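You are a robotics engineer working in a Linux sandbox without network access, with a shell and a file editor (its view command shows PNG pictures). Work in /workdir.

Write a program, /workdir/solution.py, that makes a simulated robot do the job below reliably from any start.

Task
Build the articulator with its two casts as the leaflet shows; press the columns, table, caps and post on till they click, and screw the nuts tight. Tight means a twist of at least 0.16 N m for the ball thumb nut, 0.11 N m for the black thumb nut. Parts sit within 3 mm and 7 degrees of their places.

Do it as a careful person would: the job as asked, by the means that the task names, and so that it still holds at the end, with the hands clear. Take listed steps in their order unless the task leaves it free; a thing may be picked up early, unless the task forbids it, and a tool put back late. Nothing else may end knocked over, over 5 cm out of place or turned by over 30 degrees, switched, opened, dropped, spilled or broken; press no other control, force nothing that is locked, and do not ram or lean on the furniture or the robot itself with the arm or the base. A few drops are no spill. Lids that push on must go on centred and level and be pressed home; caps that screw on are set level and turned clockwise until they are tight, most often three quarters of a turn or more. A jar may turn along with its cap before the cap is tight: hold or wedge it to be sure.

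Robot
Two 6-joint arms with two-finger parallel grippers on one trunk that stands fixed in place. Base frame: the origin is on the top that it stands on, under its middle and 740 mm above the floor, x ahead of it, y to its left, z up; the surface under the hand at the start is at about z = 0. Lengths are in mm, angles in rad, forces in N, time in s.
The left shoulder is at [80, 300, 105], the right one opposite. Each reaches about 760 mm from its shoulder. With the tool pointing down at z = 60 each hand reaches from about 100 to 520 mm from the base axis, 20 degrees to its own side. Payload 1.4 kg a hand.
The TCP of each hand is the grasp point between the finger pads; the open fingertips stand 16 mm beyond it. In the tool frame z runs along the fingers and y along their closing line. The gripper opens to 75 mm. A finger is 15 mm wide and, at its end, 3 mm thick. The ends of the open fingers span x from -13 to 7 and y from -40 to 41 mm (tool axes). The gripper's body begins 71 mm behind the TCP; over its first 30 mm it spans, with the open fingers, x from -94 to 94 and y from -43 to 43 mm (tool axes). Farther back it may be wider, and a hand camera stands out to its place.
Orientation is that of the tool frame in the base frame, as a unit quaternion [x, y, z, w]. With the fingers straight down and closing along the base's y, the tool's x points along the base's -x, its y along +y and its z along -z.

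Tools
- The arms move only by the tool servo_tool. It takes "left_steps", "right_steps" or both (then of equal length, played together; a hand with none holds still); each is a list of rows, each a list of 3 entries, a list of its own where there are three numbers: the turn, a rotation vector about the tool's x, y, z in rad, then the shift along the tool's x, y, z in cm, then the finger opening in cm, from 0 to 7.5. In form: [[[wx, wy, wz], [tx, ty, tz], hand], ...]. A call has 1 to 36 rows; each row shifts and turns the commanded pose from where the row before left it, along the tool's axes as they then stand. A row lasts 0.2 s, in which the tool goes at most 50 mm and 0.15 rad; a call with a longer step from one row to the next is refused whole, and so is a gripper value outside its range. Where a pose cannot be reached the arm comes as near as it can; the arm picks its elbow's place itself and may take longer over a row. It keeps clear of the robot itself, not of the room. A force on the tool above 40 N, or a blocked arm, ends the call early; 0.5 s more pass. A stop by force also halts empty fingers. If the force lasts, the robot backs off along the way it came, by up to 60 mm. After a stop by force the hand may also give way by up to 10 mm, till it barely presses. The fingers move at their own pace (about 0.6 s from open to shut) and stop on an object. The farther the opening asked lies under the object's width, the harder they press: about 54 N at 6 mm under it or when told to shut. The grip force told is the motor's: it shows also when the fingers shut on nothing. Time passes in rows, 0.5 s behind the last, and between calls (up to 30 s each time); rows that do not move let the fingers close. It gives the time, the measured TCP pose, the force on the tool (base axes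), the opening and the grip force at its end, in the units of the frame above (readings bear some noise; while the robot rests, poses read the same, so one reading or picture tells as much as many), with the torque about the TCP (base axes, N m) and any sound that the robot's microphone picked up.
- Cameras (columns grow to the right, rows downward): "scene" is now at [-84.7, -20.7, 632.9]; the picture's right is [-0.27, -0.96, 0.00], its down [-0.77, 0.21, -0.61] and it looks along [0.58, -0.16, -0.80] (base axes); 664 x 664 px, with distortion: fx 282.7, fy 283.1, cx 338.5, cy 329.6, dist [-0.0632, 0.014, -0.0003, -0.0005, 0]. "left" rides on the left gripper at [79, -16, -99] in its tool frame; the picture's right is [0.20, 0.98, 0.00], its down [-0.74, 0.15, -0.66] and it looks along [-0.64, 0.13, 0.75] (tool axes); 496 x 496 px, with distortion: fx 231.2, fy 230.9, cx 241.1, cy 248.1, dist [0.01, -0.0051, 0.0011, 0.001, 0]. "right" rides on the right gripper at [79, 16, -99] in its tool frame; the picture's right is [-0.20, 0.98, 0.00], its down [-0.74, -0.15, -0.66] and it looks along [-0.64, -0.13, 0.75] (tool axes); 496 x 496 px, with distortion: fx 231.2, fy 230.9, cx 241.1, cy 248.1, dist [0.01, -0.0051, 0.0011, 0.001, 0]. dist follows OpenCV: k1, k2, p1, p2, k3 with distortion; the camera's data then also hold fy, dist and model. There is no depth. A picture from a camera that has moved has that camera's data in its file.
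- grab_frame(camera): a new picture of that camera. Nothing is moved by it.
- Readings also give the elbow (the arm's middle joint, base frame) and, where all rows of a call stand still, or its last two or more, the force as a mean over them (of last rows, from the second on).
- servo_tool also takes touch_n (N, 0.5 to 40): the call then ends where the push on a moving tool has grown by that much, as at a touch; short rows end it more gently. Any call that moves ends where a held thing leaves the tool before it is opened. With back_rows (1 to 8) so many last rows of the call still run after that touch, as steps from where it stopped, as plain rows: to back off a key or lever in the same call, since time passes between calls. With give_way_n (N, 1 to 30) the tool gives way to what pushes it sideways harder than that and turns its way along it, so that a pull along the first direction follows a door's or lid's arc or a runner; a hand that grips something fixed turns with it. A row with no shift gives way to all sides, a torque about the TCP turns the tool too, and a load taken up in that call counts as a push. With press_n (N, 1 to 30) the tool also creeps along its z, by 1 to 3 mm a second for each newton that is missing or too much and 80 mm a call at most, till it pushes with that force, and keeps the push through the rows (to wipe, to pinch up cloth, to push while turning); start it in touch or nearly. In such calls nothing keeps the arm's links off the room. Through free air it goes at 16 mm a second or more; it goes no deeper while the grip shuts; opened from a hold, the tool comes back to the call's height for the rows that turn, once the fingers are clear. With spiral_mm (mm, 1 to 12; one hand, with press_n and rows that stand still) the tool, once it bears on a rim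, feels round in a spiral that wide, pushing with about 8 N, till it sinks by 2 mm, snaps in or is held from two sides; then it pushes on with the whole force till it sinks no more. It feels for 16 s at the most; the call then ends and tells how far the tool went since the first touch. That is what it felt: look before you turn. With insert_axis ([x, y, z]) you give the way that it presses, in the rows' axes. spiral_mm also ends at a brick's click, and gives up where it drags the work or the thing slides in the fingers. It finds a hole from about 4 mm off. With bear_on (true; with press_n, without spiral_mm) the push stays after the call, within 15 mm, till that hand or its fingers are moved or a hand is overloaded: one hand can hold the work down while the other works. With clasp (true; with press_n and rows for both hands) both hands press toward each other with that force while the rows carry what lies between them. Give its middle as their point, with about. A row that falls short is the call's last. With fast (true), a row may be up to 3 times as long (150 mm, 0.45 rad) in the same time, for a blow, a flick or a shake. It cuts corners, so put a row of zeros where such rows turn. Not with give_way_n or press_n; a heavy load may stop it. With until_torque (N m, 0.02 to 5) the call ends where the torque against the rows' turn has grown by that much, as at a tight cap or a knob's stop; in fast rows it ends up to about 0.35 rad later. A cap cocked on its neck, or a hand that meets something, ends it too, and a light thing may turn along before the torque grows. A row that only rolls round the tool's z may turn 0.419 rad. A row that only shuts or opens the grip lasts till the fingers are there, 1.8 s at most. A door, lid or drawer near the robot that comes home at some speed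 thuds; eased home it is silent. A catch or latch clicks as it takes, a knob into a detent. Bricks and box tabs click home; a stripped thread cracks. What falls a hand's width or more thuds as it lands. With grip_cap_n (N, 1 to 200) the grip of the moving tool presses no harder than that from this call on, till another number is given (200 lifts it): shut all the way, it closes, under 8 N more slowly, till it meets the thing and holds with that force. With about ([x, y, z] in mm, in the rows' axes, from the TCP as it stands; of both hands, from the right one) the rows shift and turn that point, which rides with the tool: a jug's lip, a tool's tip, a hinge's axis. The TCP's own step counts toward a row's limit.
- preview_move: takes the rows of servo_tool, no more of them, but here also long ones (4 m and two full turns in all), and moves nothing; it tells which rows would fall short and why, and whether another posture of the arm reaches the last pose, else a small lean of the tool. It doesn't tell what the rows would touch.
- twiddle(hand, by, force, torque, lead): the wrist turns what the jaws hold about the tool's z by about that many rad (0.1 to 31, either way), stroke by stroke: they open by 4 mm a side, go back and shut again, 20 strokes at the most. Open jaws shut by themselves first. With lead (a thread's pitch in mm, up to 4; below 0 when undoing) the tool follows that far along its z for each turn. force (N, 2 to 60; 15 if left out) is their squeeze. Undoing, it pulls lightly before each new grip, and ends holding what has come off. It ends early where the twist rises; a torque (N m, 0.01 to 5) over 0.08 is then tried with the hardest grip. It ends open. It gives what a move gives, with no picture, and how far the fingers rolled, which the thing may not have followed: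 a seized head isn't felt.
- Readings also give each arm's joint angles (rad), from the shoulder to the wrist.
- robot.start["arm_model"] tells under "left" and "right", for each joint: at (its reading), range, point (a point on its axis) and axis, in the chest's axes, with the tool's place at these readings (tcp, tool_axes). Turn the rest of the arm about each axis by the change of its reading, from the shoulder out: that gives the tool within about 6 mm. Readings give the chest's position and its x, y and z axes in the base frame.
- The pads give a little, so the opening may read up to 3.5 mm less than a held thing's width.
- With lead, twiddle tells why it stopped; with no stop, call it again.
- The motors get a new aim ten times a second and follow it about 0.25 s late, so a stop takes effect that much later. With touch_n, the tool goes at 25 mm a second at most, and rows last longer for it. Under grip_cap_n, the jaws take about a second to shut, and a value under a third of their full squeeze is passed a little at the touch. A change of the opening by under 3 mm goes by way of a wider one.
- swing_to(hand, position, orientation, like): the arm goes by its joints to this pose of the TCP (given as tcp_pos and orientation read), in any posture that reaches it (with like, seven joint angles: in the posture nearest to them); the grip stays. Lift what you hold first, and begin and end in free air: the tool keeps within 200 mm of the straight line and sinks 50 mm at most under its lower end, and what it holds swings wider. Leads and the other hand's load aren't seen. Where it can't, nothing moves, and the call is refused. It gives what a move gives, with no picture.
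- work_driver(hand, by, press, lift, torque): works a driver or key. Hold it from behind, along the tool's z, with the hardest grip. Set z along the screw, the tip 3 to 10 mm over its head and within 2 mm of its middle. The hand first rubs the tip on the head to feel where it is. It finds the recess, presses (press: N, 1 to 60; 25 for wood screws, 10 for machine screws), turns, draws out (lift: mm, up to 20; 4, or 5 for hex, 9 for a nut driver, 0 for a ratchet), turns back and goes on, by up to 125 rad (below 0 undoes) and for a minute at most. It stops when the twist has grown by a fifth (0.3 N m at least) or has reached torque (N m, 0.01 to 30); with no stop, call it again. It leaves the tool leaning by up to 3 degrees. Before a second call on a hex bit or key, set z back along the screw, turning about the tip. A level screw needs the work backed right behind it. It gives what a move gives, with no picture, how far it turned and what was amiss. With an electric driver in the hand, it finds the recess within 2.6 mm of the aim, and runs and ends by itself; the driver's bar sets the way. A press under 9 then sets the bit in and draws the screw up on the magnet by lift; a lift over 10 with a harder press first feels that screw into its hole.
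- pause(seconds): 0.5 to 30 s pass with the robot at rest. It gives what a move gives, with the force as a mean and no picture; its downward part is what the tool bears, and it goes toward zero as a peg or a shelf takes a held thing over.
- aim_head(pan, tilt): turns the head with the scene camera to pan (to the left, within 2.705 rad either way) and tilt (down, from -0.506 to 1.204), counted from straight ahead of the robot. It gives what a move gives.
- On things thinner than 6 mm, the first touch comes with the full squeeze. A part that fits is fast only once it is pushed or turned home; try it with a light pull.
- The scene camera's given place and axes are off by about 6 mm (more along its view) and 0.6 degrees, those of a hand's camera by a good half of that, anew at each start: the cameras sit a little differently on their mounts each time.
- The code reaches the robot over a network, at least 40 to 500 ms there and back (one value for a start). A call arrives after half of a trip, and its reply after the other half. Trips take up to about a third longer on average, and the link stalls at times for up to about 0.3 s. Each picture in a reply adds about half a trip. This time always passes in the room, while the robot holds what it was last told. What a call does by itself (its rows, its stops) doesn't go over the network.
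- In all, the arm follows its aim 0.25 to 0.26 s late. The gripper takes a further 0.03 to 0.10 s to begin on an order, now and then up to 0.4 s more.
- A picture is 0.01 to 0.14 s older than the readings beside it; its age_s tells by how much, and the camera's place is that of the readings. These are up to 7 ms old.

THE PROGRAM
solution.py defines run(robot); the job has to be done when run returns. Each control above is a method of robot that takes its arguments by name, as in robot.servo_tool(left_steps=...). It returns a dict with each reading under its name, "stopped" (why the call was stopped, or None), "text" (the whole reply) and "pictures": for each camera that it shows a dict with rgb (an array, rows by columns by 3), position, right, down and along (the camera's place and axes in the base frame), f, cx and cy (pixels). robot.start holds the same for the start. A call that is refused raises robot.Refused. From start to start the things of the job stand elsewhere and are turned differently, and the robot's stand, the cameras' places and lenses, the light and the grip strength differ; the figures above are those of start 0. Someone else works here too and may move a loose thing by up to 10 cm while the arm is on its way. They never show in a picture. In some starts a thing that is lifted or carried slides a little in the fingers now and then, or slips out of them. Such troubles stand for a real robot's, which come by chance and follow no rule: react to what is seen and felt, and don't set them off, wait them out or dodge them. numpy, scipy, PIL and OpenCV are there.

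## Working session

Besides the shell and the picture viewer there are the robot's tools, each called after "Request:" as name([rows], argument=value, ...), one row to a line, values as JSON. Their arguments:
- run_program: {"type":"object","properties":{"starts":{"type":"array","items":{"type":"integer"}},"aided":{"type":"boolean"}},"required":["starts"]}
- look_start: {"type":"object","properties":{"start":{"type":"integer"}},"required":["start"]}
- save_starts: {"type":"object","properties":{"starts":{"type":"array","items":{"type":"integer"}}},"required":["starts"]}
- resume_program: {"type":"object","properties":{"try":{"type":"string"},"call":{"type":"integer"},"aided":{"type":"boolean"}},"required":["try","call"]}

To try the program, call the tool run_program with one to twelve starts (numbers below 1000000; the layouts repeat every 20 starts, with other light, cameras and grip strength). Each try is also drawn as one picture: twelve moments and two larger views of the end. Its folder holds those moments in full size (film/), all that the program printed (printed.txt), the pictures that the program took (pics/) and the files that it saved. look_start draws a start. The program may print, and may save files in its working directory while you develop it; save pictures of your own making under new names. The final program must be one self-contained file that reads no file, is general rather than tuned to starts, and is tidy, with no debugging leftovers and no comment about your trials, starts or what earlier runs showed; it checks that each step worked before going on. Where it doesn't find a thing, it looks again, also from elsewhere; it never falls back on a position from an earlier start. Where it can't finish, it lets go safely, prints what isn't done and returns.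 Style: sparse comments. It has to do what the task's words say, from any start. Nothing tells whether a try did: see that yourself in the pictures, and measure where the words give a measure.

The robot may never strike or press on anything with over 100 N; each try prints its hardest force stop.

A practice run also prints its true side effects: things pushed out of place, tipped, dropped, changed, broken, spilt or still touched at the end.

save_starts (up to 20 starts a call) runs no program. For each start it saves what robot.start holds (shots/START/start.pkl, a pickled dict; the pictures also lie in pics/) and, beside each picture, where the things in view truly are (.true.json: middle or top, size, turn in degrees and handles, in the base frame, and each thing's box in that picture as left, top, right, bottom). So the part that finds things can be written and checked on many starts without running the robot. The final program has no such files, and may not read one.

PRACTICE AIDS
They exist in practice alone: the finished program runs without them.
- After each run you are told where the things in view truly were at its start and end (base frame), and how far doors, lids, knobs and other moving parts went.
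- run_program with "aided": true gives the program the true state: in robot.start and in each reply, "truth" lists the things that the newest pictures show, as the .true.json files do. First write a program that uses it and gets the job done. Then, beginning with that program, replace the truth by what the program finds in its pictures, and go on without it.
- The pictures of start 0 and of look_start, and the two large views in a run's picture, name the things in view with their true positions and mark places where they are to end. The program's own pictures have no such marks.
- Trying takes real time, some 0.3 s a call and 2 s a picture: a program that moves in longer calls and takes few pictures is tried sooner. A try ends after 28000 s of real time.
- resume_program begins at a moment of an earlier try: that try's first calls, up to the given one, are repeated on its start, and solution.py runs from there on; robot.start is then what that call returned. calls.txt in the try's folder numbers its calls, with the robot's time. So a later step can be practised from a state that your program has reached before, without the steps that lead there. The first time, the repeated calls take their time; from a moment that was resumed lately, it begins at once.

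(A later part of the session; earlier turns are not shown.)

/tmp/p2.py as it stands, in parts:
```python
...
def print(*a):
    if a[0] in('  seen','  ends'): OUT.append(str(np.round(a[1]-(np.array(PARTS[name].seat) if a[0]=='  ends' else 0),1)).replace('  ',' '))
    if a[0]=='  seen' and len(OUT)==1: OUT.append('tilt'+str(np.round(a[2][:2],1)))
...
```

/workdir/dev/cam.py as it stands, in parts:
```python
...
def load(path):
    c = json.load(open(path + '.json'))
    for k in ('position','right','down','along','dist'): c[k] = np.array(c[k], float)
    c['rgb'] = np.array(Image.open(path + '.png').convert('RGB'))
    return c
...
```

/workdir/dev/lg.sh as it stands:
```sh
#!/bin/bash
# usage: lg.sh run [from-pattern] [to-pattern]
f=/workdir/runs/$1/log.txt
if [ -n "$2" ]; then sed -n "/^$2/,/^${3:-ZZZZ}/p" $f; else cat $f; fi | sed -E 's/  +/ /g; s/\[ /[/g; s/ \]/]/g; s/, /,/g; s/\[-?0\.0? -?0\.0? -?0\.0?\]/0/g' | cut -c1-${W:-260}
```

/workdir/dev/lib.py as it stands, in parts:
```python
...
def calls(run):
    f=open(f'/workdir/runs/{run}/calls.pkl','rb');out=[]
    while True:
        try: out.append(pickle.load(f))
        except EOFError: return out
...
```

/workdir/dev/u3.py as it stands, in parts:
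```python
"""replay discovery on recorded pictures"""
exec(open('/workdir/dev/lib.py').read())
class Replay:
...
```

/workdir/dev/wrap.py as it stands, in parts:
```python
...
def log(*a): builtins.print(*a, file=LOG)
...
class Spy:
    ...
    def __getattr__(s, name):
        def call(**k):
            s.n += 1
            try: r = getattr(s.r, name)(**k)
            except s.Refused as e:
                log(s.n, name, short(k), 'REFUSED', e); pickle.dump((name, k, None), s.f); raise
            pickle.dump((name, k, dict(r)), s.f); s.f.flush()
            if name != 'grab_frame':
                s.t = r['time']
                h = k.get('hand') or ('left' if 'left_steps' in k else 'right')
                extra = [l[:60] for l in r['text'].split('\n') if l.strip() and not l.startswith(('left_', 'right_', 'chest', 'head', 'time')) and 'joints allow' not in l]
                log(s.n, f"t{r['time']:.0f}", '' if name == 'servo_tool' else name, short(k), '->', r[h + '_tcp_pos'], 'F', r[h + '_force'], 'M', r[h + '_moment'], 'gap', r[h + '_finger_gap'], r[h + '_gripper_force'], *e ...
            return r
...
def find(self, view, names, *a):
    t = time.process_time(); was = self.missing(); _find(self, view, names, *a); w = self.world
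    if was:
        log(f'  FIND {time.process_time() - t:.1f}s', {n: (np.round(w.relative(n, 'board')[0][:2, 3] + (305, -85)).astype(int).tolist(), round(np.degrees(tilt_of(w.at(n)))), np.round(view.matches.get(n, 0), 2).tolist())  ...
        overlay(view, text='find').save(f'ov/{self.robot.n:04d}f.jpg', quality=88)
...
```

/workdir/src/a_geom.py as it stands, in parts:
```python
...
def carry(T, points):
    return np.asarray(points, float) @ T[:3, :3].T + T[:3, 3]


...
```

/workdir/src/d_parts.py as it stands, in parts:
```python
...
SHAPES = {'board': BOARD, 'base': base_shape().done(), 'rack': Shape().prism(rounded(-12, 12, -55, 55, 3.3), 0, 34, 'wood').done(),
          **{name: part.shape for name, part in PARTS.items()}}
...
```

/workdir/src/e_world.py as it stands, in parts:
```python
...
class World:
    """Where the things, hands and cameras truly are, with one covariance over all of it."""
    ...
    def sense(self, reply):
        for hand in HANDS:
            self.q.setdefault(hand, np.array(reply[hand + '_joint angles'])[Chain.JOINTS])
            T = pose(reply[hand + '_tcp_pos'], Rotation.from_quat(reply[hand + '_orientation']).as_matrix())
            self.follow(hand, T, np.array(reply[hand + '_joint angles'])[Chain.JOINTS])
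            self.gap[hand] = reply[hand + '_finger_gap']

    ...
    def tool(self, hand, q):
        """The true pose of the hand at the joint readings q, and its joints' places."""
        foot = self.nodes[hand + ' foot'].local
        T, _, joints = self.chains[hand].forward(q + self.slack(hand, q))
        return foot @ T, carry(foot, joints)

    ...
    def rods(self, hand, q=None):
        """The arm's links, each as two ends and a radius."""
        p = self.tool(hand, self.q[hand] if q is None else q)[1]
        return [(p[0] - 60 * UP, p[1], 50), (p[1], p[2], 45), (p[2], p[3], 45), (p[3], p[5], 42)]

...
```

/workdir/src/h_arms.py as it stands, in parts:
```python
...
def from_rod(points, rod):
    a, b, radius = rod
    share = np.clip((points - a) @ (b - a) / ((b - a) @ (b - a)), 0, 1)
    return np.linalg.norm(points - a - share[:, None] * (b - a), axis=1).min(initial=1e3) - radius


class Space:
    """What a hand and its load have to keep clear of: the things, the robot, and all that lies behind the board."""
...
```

```bash
cd /workdir; cat src/g_hunt.py; cat dev/sim.py
```

```text
# ---------------------------------------------------------------- finding missing things

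GREYS = ('white', 'steel', 'black')
BACK = BOARD.high[0] + 45
WAYS = np.array([rot(UP * 2.4 * k) @ (np.sqrt(1 - z * z), 0, z) for k, z in enumerate(np.linspace(-.99, .99, 96))])
Guess = namedtuple('Guess', 'parent local sigma pivot handicap')
Finding = namedtuple('Finding', 'merit name match world')


def draw(weights, count):
    """So many indices, spread evenly over the weights."""
    total = np.cumsum(weights)
    return np.searchsorted(total, (np.arange(count) + .5) / count * total[-1])


def ground(points):
    """The height of the board or of the table at these places in the board's frame."""
    return BOARD.low[2] * (abs(points[..., :2]) > BOARD.high[:2]).any(-1)


@lru_cache(None)
def aspect(shape, way):
    """What shows of a shape from one of WAYS, about its middle: both ends of 48 short edges, 32 points on its skin
    and 16 just outside its outline; the skin's colours; its size."""
    eye, around = shape.middle + 220 * WAYS[way], np.c_[circle(1, n=16), np.zeros(16)] @ toward(UP, WAYS[way]).T
    edge = shape.showing(eye)
    length = np.linalg.norm(cross(shape.step[edge], WAYS[way]), axis=1) * ~shape.hides(eye, shape.point[edge])
    facing = np.maximum(shape.skin[1] @ WAYS[way], 0) * ~shape.hides(eye, shape.skin[0])
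    edge, skin = edge[draw(length, 48)], draw(facing, 32)
    halo = shape.corners[(shape.corners @ around.T).argmax(0)] + 3.5 * around
    points = np.r_[shape.point[edge], shape.point[edge] + unit(shape.step[edge]), shape.skin[0][skin], halo] - shape.middle
    return points.astype(np.float32), np.searchsorted(shape.colours, shape.skin[2][skin]), facing.sum()


class Hunt:
    """Looks all over one picture for a thing, in what the known things leave unexplained. Works in the board's frame."""
    CELL = 4

    def __init__(self, view, name, chance):
        world, picture, self.shape = view.world, view.picture, SHAPES[name]
        self.view, self.world, self.name, self.chance = view, world, name, chance
        self.camera = world.relative(view.camera, 'board')[0]
        self.eye, cells = self.camera[:3, 3], np.arange(self.CELL / 2, picture.size, self.CELL)
        rays = cv2.undistortPoints((np.array(list(product(cells, cells)))[:, None, ::-1] - picture.centre) / picture.focal, np.eye(3), picture.dist)
        rays = np.insert(rays[:, 0], 2, 1, axis=1) @ self.camera[:3, :3].T
        self.rays = rays / np.maximum(-rays[:, 2:], .05)
        floor = self.eye + self.rays * self.eye[2]
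        self.tops, bare = ground(floor), np.ones(len(floor))
        explained = np.where(self.spread_out(self.tops < 0), picture.tint('white'), picture.tint('board'))
        for other in world.things()[1:] + list(HANDS):
            shape, T = world.shape(other), world.relative(other, 'board')[0]
            free = shape.sight(carry(inv(T), self.eye), carry(inv(T), floor), 1.5)
            bare[free < 1] = np.minimum(bare[free < 1], .25 * (other not in HANDS))
            self.tops[free < 1] = np.maximum(self.tops, self.eye[2] * (1 - free) - 1.5)[free < 1]
            where = np.flatnonzero(self.spread_out(free < 1))
            for colour in () if other in HANDS else shape.colours:
                explained[where] = np.maximum(explained[where], picture.tint(colour)[where])
        tints, bare = np.array([picture.tint(colour) for colour in self.shape.colours]), self.spread_out(bare)
        self.evidence = (tints * (1 - explained) * (bare > 0) - (1 - tints) * bare).astype(np.float32)
        self.main, self.behind = self.evidence[self.shape.colours.index(self.shape.colour)], self.spread_out(self.tops - 5)

    def spread_out(self, coarse):
        size = self.view.picture.size
        return cv2.resize(coarse.reshape(size // self.CELL, -1).astype(np.float32), (size, size), interpolation=cv2.INTER_NEAREST).ravel()

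    def nearby(self, points):
        ahead = points[..., 0] * np.sign(self.world.at('board')[0, 0])
        return (ahead < BACK + 10) & (abs(points[..., :2]) < BOARD.high[:2] + 150).all(-1)

    def aspects(self, R, middle):
        ways, which = np.unique((((self.eye - middle)[:, None] @ R)[:, 0] @ WAYS.T).argmax(1), return_inverse=True)
        return [np.array(column)[which] for column in zip(*[aspect(self.shape, way) for way in ways])]

    def cues(self, R, middle, blur):
        """For many poses, given as axes and middles: their edges, their colour, its spill round them, and their size."""
        picture, back = self.view.picture, inv(self.camera)
        points, colours, size = self.aspects(R, middle)
        pixels = picture.project(points @ (back[:3, :3] @ R).transpose(0, 2, 1).astype(np.float32) + carry(back, middle)[:, None].astype(np.float32))
        cells = picture.cells(pixels)
        shown = ((points @ R[:, 2, :, None])[..., 0] + middle[:, 2:] > self.behind[cells]) & picture.inside(pixels, 0)
        edge = picture.edge_score(pixels[:, :48], (pixels[:, 48:96] - pixels[:, :48])[..., ::-1] * (1, -1), shown[:, :48], blur)
        tint = (self.evidence[colours, cells[:, 96:128]] * shown[:, 96:128]).mean(1)
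        return edge, tint, np.maximum(self.main[cells[:, 128:]], 0).mean(1), size

    def appraise(self, R, middle, blur):
        edge, tint, spill, size = self.cues(R, middle, blur)
        return (edge + .6 * (tint - spill)) * size ** .15

    def scatter(self, count, poses, free):
        """Random poses that cover a pixel of the thing's main colour."""
        shape, chance, size = self.shape, self.chance, self.view.picture.size
        weight = np.maximum(cv2.resize(self.main.reshape(size, size), (size // self.CELL,) * 2, interpolation=cv2.INTER_AREA).ravel() + .15, 0) ** 3
        floor = self.eye + self.rays * (self.eye[2] - self.tops[:, None])
        hint = self.world.nodes[self.name]
        if hint.parent:
            weight *= .05 + np.exp(-np.square(floor - carry(hint.local, shape.middle))[:, :2].sum(1) / 130 ** 2)
        i = draw(weight * self.nearby(floor) + 1e-9, count)
        R = Rotation.from_rotvec(chance.uniform(0, 2 * np.pi, (count, 1)) * UP).as_matrix() @ np.array(poses)[chance.integers(len(poses), size=count), :3, :3]
        R = Rotation.from_rotvec(chance.normal(size=(count, 3)) * chance.choice((.1, .3, .8), (count, 1)) * free).as_matrix() @ R
        points, colours, _ = self.aspects(R, floor[i])
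        pick = ((np.array(shape.colours)[colours] == shape.colour) + chance.random(colours.shape)).argmax(1)
        arm = (R @ points[np.arange(count), 96 + pick, :, None])[..., 0]
        height = arm[:, 2] - (R[:, 2] @ (shape.outermost - shape.middle).T).min(1)
        middle = self.eye + self.rays[i] * (self.eye[2] - height[:, None]) - arm
        return R, middle - self.rays[i] * np.where(free & (chance.random(count) < .6), self.tops[i], ground(middle))[:, None]

    def guesses(self, poses, free):
        """The likeliest poses, found by many climbers. Unless free, they keep lying on the ground."""
        shape, chance, effort = self.shape, self.chance, 1 + 3 * free + (len(poses) > 1)
        starts = [self.scatter(4000, poses, free) for _ in range(effort)]
        R, middle, score = (np.concatenate(c) for c in zip(*[(*start, self.appraise(*start, 6)) for start in starts]))
        sigma = np.r_[5, 5, .05 * free, np.array([free, free, 1]) * min(7 / shape.radius, .3)]

        def best(count, cell):
            order = np.argsort(-score)
            axes = R[order][:, :, 2:] if TURNS[self.name] == 0 else abs(R[order]) if TURNS[self.name] == 2 else R[order]
            return order[np.sort(thinned(np.c_[middle[order], shape.radius * axes.reshape(len(R), -1)], cell))[:count]]

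        for blur, count, reach in [(6, 60, 1), (6, 40, .7), (3, 25, .45), (3, 12, .3), (1.5, 6, .15)]:
            for _ in range(1 + free):
                keep, tries = best(count * effort, 12), 900 // count
                step = (chance.normal(size=(len(keep), tries, 6)) * sigma * reach * (np.arange(tries) > 0)[:, None]).reshape(-1, 6)
                R, middle = np.repeat(R[keep], tries, axis=0), np.repeat(middle[keep], tries, axis=0)
                R, middle = Rotation.from_rotvec(step[:, 3:]).as_matrix() @ R, middle + step[:, :3] * (1, 1, 0) + step[:, 2:3] * (middle - self.eye)
                score = self.appraise(R, middle, blur)
                keep = score.reshape(-1, tries).argmax(1) + np.arange(len(keep)) * tries
                R, middle, score = R[keep], middle[keep], score[keep]
        return [pose(middle[k] - R[k] @ shape.middle, R[k]) for k in best(2 + effort, 20) if score[k] > .7 * score.max()]

    def candidates(self, anyhow):
        """What to try: the thing's own places, then all over the ground."""
        world, name, part, turn = self.world, self.name, PARTS.get(self.name), min(3 / self.shape.radius, .15)
        if part and world.nodes[name].parent and world.known(part.on):
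            loose = min(part.depth / 3, 3)
            yield Guess(part.on, raised(pose(part.seat), loose), spread(1, loose, .03, .03), part.depth * UP, -.06)
        taken = [world.nodes[pin].local[1, 3] for pin in PINS if world.nodes[pin].parent == 'rack']
        for y in RACK_HOLES if name in PINS and world.known('rack') else ():
            if all(abs(y - other) > 12 for other in taken):
                yield Guess('rack', flat(0, y), spread(.6, .2, .05, 0), 20 * UP, -.1)
        for poses, free in [(rests(name)[:1], False)] * (name not in PINS) + [(rests(name), False), (rests(name), True)] * anyhow:
            guesses = self.guesses(poses, free)
            for T in guesses + [T @ self.shape.reversal for T in guesses[:2] if anyhow and name not in PLAIN]:
                sigma = spread(3, 3, turn, turn) if free else spread(3, .05, .001, turn)
                yield Guess('board', T, sigma, self.shape.middle, .05 * free + .02 * (T[2, 2] < .7))

    def plausible(self):
        """Whether the thing could lie as it is put: near the board, inside nothing, not afloat, and standing out in the picture."""
        world, shape, T = self.world, self.shape, self.world.relative(self.name, 'board')[0]
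        points = carry(T, shape.cloud)
        low = (points[:, 2] - ground(points)).min()
        gap = min([world.shape(other).distance(carry(world.relative('board', other)[0], points), 9)
                   for other in world.things()[1:] if world.root(other) != world.root(self.name)], default=9)
        _, tint, spill, _ = self.cues(T[None, :3, :3], carry(T, shape.middle)[None], 3)
        borne = gap < 5 or low < 5 and (shape.footings @ T[2, :3]).max() > .97
        return (self.nearby(points.mean(0)) and low > -6 and gap > -4.5 and borne and spill[0] < .4
                and (tint[0] > .1 or shape.colour in GREYS[:2]))

    def findings(self, anyhow, lenient):
        """The candidates that match the picture once they are fitted to it. The world stays as it was."""
        world, name, before, found = self.world, self.name, self.world.save(), []
        for parent, local, sigma, pivot, handicap in list(self.candidates(anyhow)):
            world.put(name, parent, local, np.zeros(6))
            world.loosen(name, sigma, pivot)
            matches = self.view.fit(world.family(name))
            match, edge = matches.get(name), weighted(matches.values())
            needed = (.85 if self.shape.colour in GREYS[:2] and self.shape.radius < 80 else .74) - .08 * lenient + handicap
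            if match and edge > needed and match.tint > (.25 if edge > .9 else .45) and match.share > .4 and (parent != 'board' or self.plausible()):
                self.view.face(name)
                found.append(Finding((edge - .6 - 2 * handicap + .15 * match.tint) * match.length, name, match, world.save()))
            world.restore(before)
        return found
"""Offline smoke test: a kinematic robot without pictures (looks are skipped)."""
import sys,os;os.environ['OMP_NUM_THREADS']='1'
os.makedirs('/tmp/sim_start'+sys.argv[1],exist_ok=True);os.chdir('/tmp/sim_start'+sys.argv[1])
exec(compile(open('/workdir/solution.py').read(),'solution.py','exec'))
class Fake:
    class Refused(Exception): pass
    def __init__(s,st):
        s.start=st;s.r={k:v for k,v in st.items() if k!='pictures'};s.T={h:pose(st[h+'_tcp_pos'],Rotation.from_quat(st[h+'_orientation']).as_matrix()) for h in HANDS};s.t=0
        s.ch={h:Chain(st['arm_model'][h],np.array(st['chest position'])) for h in HANDS};s.q={h:np.array(st[h+'_joint angles'])[Chain.JOINTS] for h in HANDS}
    def servo_tool(s,**k):
        for h in HANDS:
            rows=k.get(h+'_steps',[]);assert len(rows)<=36
            for w,t,g in rows:
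                assert norm(w)<=.15*(3 if k.get('fast') else 1);assert norm(t)<=5*(3 if k.get('fast') else 1)
                s.T[h]=s.T[h]@pose(np.array(t)*10,rot(w));s.q[h]=s.ch[h].solve(s.T[h],s.q[h]);s.t+=.2
                assert s.ch[h].room(s.q[h])>-.02,s.q[h]
                s.r[h+'_finger_gap']=g*10 if g else WIDTH[0]
            q=np.insert(s.q[h],2,0);s.r.update({h+'_tcp_pos':s.T[h][:3,3].round(1).tolist(),h+'_orientation':Rotation.from_matrix(s.T[h][:3,:3]).as_quat().tolist(),h+'_joint angles':q.tolist()})
        s.t+=.7;j=JOB[0];n=(j.due()+['post'])[0]
        for h in HANDS: s.r[h+'_moment']=[0,0,.4 if n in TIGHT and j.world.known(n) and j.miss(n)[2]<.7 else .09]
        return dict(s.r,time=s.t,stopped=None,text='',heard='snap' if 'touch_n' in k else '')
    def twiddle(s,**k): return dict(s.r,time=s.t,stopped=None,text='')
WIDTH=[0]
_reach=Job.reach
def reach(self,name,plan): WIDTH[0]=plan.grip.width-1;return _reach(self,name,plan)
Job.reach=reach
class V: pass
def nolook(self,camera,unsure=()):
    w=self.world;n=self.arms.load.get(camera)
    if n and norm(JOB[0].miss(n)[:2])<3 and JOB[0].miss(n)[2]<THREAD*(PARTS[n].joint=='screw'):
        h=JOB[0].miss(n)[2]-THREAD*(PARTS[n].joint=='screw');self.arms.line(camera,raised(w.at(camera),-h))
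    v=V();v.matches={n:Match(1,100,1,1) for n in SHAPES};return v
JOB=[];_i=Job.__init__
def init(s,r): _i(s,r);JOB.append(s)
Job.__init__=init
Eyes.look=nolook
Eyes.find=lambda *a:None
Eyes.discover=lambda self:prior(self.world)
t0=time.time();F=Fake(pickle.load(open(f'/workdir/shots/{sys.argv[1]}/start.pkl','rb')));run(F);builtins.print('cpu',round(time.time()-t0),'sim',round(F.t))
```

```bash
cd /workdir; W=215 dev/lg.sh 016_start21 "ADD right teal cap" "the right teal" | tail -12; W=215 dev/lg.sh 016_start23 "ADD lower cast" "missed" | head -12;  W=215 dev/lg.sh 016_start23 | grep -E "^(21[89]|22[0-9]|23[0-9]|24[0-6]) " | cut -c1-215 | head -24
```

```text
576 LOOK right 0.7s all 0.92 {'incisal pin': [0.94,262.04,0.84,0.59]}
 seen [1.62 1.08 32.5] [-0.01 -0.08 0.]
577 t1368 r=9rows [20.2 -1.3 29.6] 0 g0 touch_n=14 -> [184.0,-79.0,165.5] F [0.9,0.5,7.3] M [-0.2,0.18,-0.02] gap 12.0 50.0
578 LOOK right 0.6s all 0.91 {'incisal pin': [0.94,263.71,0.84,0.61]}
 seen [1.99 1.55 -2.29] [0.17 -0.24 0.]
579 t1371 r=6rows [-19.3 0.5 -25.8] 0 g21 -> [186.0,-75.2,196.5] F [-0.7,-2.3,-3.3] M [0.03,-0.05,0.03] gap 21.3 0.0
580 LOOK right 1.0s all 0.93 {'incisal pin': [0.93,318.63,0.92,0.78]}
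 ends [-116.08 1.66 -91.36] [-0.08 -0.76 -165.12]
the incisal pin does not sit right
giving up on the incisal pin
581 t1376 r=12rows [-25.5 -368.7 -12.6] [0.64 0.21 1.09] g21 -> [308.8,-394.6,218.4] F [-2.2,0.3,-3.9] M [-0.05,-0.02,-0.06] gap 21.3 0.1
Not done: incisal pin,left lock pin,right lock pin,red cap
ADD lower cast
SNAP 236
 plan 2.7s right c0.96 grip0 pitch 16 slant 16 yaw 138
237 t595 l=24rows [383.9 334.4 -186.1] [-0.61 -0.2 -2.52] g39 -> [314.1,392.5,216.9] F [4.1,-0.1,2.6] M [-0.01,0.08,0.04] gap 39.0 0.1
238 t600 r=21rows [-4.1 103.2 95.1] [-0.1 0.22 -2.76] g75 -> [235.4,-300.0,84.7] F [1.0,-0.9,-0.7] M [0.1,0.0,0.02] gap 74.8 0.1 right hand out of reach,approached as far as the arm can: r
239 LOOK right 0.7s all 0.92 {'left ball nut': [0.62,14.61,0.97,0.06],'lower cast': [0.92,254.49,0.89,0.59]}
240 t602 r=4rows [-18. -2.6 34.2] [0.01 0.01 -0.07] g75 -> [235.8,-300.0,83.9] F [1.4,0.7,2.2] M [0.04,0.07,-0.02] gap 74.8 0.0 right hand out of reach,approached as far as the arm can: r
241 LOOK right 0.6s all 0.92 {}
242 t604 r=15rows [-19.6 -2.4 38.1] [0.01 0.01 -0.07] g75 -> [235.7,-300.0,83.8] F [0.8,0.5,1.3] M [0.01,0.12,-0.08] gap 74.8 0.1 right hand out of reach,approached as far as the arm can: r
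243 t606 r=1rows 0 0 g0 grip_cap_n=200 -> [235.4,-299.6,83.5] F [0.2,-0.8,0.4] M [0.08,0.0,-0.03] gap 0.2 35.9
missed the lower cast
ADD lower cast
218 t550 r=5rows [7. 0.7 -20.5] 0 g70 -> [255.0,-81.0,70.0] F [-0.4,0.7,-2.4] M [0.02,-0.08,0.09] gap 70.3 0.0
219 LOOK right 0.7s all 0.94 {'green plate': [1.0,413.02,0.75,1.0]}
220 t559 r=36rows [312.3 -174.3 -173.4] [1.31 0.73 2.5] g70 -> [178.4,-368.5,402.8] F [-0.2,-0.5,-4.9] M [-0.06,-0.13,-0.08] gap 70.3 0.0 right hand out of reach,approached as far as the arm can: r
221 t560 r=1rows [9.7 -0.1 23.1] 0 g70 -> [190.0,-375.5,383.3] F [0.2,-0.7,3.5] M [0.07,0.05,-0.08] gap 70.3 0.0
222 t562 l=8rows [25.5 -244.2 143.9] [0.14 0.45 0.89] g46 -> [302.6,163.1,70.6] F [1.6,0.0,1.3] M [0.03,0.04,-0.01] gap 45.5 0.0
223 LOOK left 1.1s all 0.87 {'incisal table': [0.69,261.64,0.9,1.0]}
224 t565 l=4rows [-2.8 0.1 36.3] [-0.01 -0. -0.01] g46 -> [302.0,164.0,34.0] F [1.0,0.4,2.1] M [-0.02,0.07,-0.02] gap 45.5 0.0
225 LOOK left 0.5s all 0.88 {}
226 t568 l=2rows [-1.4 -0.2 4.8] 0 g46 -> [303.0,164.1,29.1] F [0.3,-0.2,1.7] M [-0.02,0.04,-0.04] gap 45.5 0.0
227 t569 l=1rows 0 0 g0 grip_cap_n=200 -> [303.0,164.3,28.7] F [-4.2,2.7,0.8] M [-0.01,-0.07,-0.02] gap 30.3 51.9
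228 t570 l=2rows [1.1 0.6 -14.6] 0 g0 -> [303.2,164.4,41.2] F [0.0,-0.6,-2.7] M [0.0,-0.02,-0.05] gap 30.3 51.6
229 t572 r=6rows [40.7 36.1 205.1] [-0.12 0.71 0.09] g70 -> [312.0,-387.1,215.6] F [0.7,0.6,2.0] M [0.04,0.06,0.03] gap 70.3 0.1
230 t577 l=20rows [-212.6 -148.3 -41.] [0.08 -0.11 1.69] g0 -> [202.9,-70.6,83.5] F [-0.9,1.2,0.6] M [0.05,-0.02,0.01] gap 30.3 52.1
231 LOOK left 0.6s all 0.88 {'incisal table': [0.95,203.59,0.95,0.68]}
232 t580 l=3rows [-0. 1.6 16.5] 0 g0 -> [204.4,-71.6,67.1] F [0.1,-2.0,2.2] M [0.06,-0.01,0.07] gap 30.3 51.8
233 LOOK left 0.5s all 0.87 {'incisal table': [0.99,201.38,0.95,0.67]}
234 t583 l=9rows [-0.5 0.1 19.5] [0. 0.01 0.] g0 touch_n=14 -> [204.3,-70.8,51.2] F [-0.1,-3.5,9.3] M [-0.39,0.05,-0.04] gap 30.3 51.7 heard: snap
235 t585 l=5rows [1.4 -0.9 -20.7] [0.01 0. -0.] g39 -> [205.2,-71.6,65.0] F [-0.3,-1.0,-2.4] M [-0.06,0.0,0.01] gap 39.0 0.0
236 LOOK left 0.6s all 0.88 {'incisal table': [0.93,296.94,0.96,1.0]}
237 t595 l=24rows [383.9 334.4 -186.1] [-0.61 -0.2 -2.52] g39 -> [314.1,392.5,216.9] F [4.1,-0.1,2.6] M [-0.01,0.08,0.04] gap 39.0 0.1
238 t600 r=21rows [-4.1 103.2 95.1] [-0.1 0.22 -2.76] g75 -> [235.4,-300.0,84.7] F [1.0,-0.9,-0.7] M [0.1,0.0,0.02] gap 74.8 0.1 right hand out of reach,approached as far as the arm can: r
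239 LOOK right 0.7s all 0.92 {'left ball nut': [0.62,14.61,0.97,0.06],'lower cast': [0.92,254.49,0.89,0.59]}
240 t602 r=4rows [-18. -2.6 34.2] [0.01 0.01 -0.07] g75 -> [235.8,-300.0,83.9] F [1.4,0.7,2.2] M [0.04,0.07,-0.02] gap 74.8 0.0 right hand out of reach,approached as far as the arm can: r
241 LOOK right 0.6s all 0.92 {}
```

```bash
cd /workdir; cat > /tmp/oor.py <<'E'
exec(open('/workdir/dev/lib.py').read())
for f in sorted(glob.glob('runs/01[3-6]*/calls.pkl')):
    run=f.split('/')[1]
    if not os.popen(f'grep -c "out of reach," runs/{run}/log.txt').read().strip()>'0': continue
    C=calls(run);st=C[0]
    if 'arm_model' not in st: continue
    w=World(st,SHAPES)
    for n,(name,k,r) in enumerate(C[1:],1):
        if r and 'out of reach' in r.get('text',''):
            h='left' if 'left_steps' in k else 'right';w.sense(r);q=w.q[h];T,j=w.tool(h,q);S=Space(w,h,r[h+'_finger_gap'],alone=True);c=carry(T,S.corners)
            print(run,n,h,'q',q.round(2),'mast/base',[round(from_rod(c,x)) for x in S.rods],'upper',round(from_rod(c,w.rods(h)[1])),'fore',round(from_rod(c,w.rods(h)[2])),[l[l.find('row'):][:150] for l in r['text'].split('\n') if 'out of reach' in l])
E
python3 /tmp/oor.py | sed -E 's/  +/ /g'; W=215 dev/lg.sh 016_start21 | grep -B9 "the right teal cap does not"
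```

```text
016_start23 220 right q [-0.46 -0.69 1.28 1.43 1.58 -0.18] mast/base [207, 193] upper 91 fore -9 ["row 27 (row 27: the arm can't take that pose from this posture; short by 4.0 mm and 0.017 rad)"]
016_start23 238 right q [ 0.52 -0.58 2.47 1.19 1.85 -1.83] mast/base [206, -3] upper 2 fore -9 ["row 21 (row 21: the arm would meet the robot's body; short by 5.0 mm and 0.07 rad)"]
016_start23 240 right q [ 0.51 -0.58 2.47 1.18 1.85 -1.84] mast/base [206, -2] upper 3 fore -9 ["row 1 (row 1: the arm would meet the robot's body; short by 9.0 mm and 0.017 rad)"]
016_start23 242 right q [ 0.52 -0.58 2.47 1.18 1.85 -1.84] mast/base [206, -3] upper 2 fore -9 ["row 1 (row 1: the arm would meet the robot's body; short by 3.0 mm and 0.0 rad)"]
403 LOOK right 0.7s all 0.84 {'wax bite': [0.18,88.0,0.75,0.14],'right teal cap': [1.0,103.05,0.42,0.63]}
 off [0.9 -0.58 -0.25] [-0.07 0.23 0.] in hand [1.91 -0.06 18.84]
404 t1041 r=8rows [10.8 0.9 15.] 0 g0 touch_n=14 -> [301.6,-135.9,166.2] F [0.3,-0.8,8.9] M [-0.09,0.16,0.02] gap 21.7 50.3
405 LOOK right 0.6s all 0.84 {'wax bite': [0.37,120.0,1.0,0.19],'upper cast': [0.61,343.08,0.93,0.31],'right teal cap': [1.0,101.32,0.43,0.62]}
 seen [1.31 0.41 1.24] [0.13 -1.2 0.01]
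406 t1044 r=5rows [5.2 -0.1 6.8] 0 g0 -> [302.7,-135.2,161.8] F [-3.6,-2.8,16.6] M [-0.04,0.17,0.08] gap 21.7 50.1
407 t1047 r=6rows [-17.4 0.2 -20.2] [0. -0.04 0.] g31 -> [303.4,-135.1,180.9] F [-1.7,-2.7,-3.0] M [-0.01,-0.12,0.01] gap 30.9 0.0
408 LOOK right 0.7s all 0.85 {'wax bite': [0.12,64.0,0.99,0.1],'right teal cap': [0.86,163.65,0.45,1.0]}
 ends [3.4 -53.69 16.89] [0.6 -0.67 -45.44]
the right teal cap does not sit right
```

```bash
cd /workdir; grep -h "until_torque" runs/*/log.txt | sed -E 's/  +/ /g' | cut -c1-250 | awk 'NR%6==0' | head -30; grep -l "until_torque" runs/*/log.txt | tr '\n' ' '; python3 - <<'E'
import pickle,glob,collections
S=collections.Counter()
import re
for f in glob.glob('/workdir/runs/01[1-4]*/calls.pkl'):
    F=open(f,'rb');pickle.load(F)
    while True:
        try: n,k,r=pickle.load(F)
        except Exception: break
        if r and r.get('stopped'): S[re.sub(r'[-0-9.]+','#',r['stopped'])]+=1
for k,v in S.items(): print(v,k)
E
```

```text
130 t266 r=21rows [ 2. -1.6 -0.2] [ 0.01 -0. 2.62] g0 until_torque=0.25 -> [307.2, -21.7, 128.5] F [1.3, 0.8, 2.9] M [0.06, -0.02, 0.09] gap 23.2 23.6
166 t352 r=21rows [ 1.7 -1.8 -0.2] [ 0.01 -0. 2.62] g0 until_torque=0.25 -> [306.6, -21.7, 126.6] F [3.8, 3.6, 8.0] M [-0.17, -0.05, 0.04] gap 22.9 22.4
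118 t249 r=17rows [-4.4 -2.5 7.7] [0.01 0.01 3.93] g0 grip_cap_n=25 fast=True until_torque=0.35 -> [312.9, -26.0, 129.2] F [2.1, 1.0, 7.6] M [-0.04, -0.06, 0.1] gap 22.9 24.1
136 t326 r=32rows [-5.3 -3.4 7.5] [0.01 0.01 3.93] g0 grip_cap_n=25 until_torque=0.25 -> [311.3, -24.3, 123.2] F [-4.4, -2.5, -0.7] M [0.14, -0.01, -0.06] gap 23.0 25.2 stopped in row 31 (right hand): the torque grew by the amoun
154 t417 r=32rows [-4.7 -4.8 7.4] [0.01 0.01 3.93] g0 grip_cap_n=25 until_torque=0.25 -> [313.2, -25.1, 123.5] F [3.9, 4.5, 2.9] M [0.01, -0.06, 0.18] gap 23.4 22.9
172 t507 r=32rows [-4.5 -3.9 7.2] [0.01 0.01 3.92] g0 grip_cap_n=25 until_torque=0.25 -> [313.5, -25.7, 123.6] F [4.1, 3.0, 1.0] M [0.03, -0.05, 0.28] gap 23.5 22.1
190 t592 r=32rows [-5.1 -3.9 7.6] [0.01 0.01 3.93] g0 grip_cap_n=25 until_torque=0.25 -> [310.6, -26.4, 126.2] F [4.0, 5.9, 3.5] M [-0.03, 0.02, -0.09] gap 23.2 24.5 stopped in row 15 (right hand): the torque grew by the amoun
235 t700 r=17rows [-4.7 -3.9 7.5] [0.01 0.01 3.93] g0 grip_cap_n=25 fast=True until_torque=0.35 -> [313.3, -139.7, 127.3] F [3.2, 1.4, 6.9] M [-0.11, 0.03, 0.09] gap 22.5 22.2
253 t770 r=32rows [-4.6 -3.4 7.2] [0.02 0.01 3.94] g0 grip_cap_n=25 until_torque=0.25 -> [311.7, -138.1, 121.8] F [-4.4, -1.0, 0.5] M [0.0, -0.01, -0.11] gap 23.0 25.1 stopped in row 27 (right hand): the torque grew by the amoun
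494 t1190 r=17rows [-4.7 -3.5 7.1] [0.02 0.01 3.93] g0 grip_cap_n=25 fast=True until_torque=0.35 -> [245.9, -82.9, 161.8] F [-1.3, -3.9, 5.6] M [-0.2, 0.06, 0.08] gap 28.6 23.2
512 t1247 r=17rows [-4.7 -4.6 7.6] [0.01 0.01 3.93] g0 grip_cap_n=25 fast=True until_torque=0.35 -> [245.8, -82.8, 159.8] F [-0.4, -1.9, 5.2] M [-0.12, 0.1, 0.1] gap 28.7 24.3
530 t1321 r=32rows [-4.6 -2.9 7.9] [0.01 0.01 3.93] g0 grip_cap_n=25 until_torque=0.2 -> [245.7, -81.7, 162.2] F [1.6, 4.9, 3.9] M [-0.13, 0.01, -0.25] gap 29.3 25.3 stopped in row 5 (right hand): the torque grew by the amount
runs/013_start1/log.txt runs/014_start4/log.txt 3 the jaws are shut, and hold nothing
25 stopped in row # (right hand): the force on the tool changed by as much as was asked; the commanded pose now lies on the row's line, as far along as the tool got
5 stopped in row # (left hand): the force on the tool changed by as much as was asked; the commanded pose now lies on the row's line, as far along as the tool got
10 stopped in row # (right hand): the torque grew by the amount asked; the commanded pose is now the measured one
1 stopped in row # (right hand): the held thing left the tool; the commanded pose is now the measured one
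8 the arm has no room for the strokes
```

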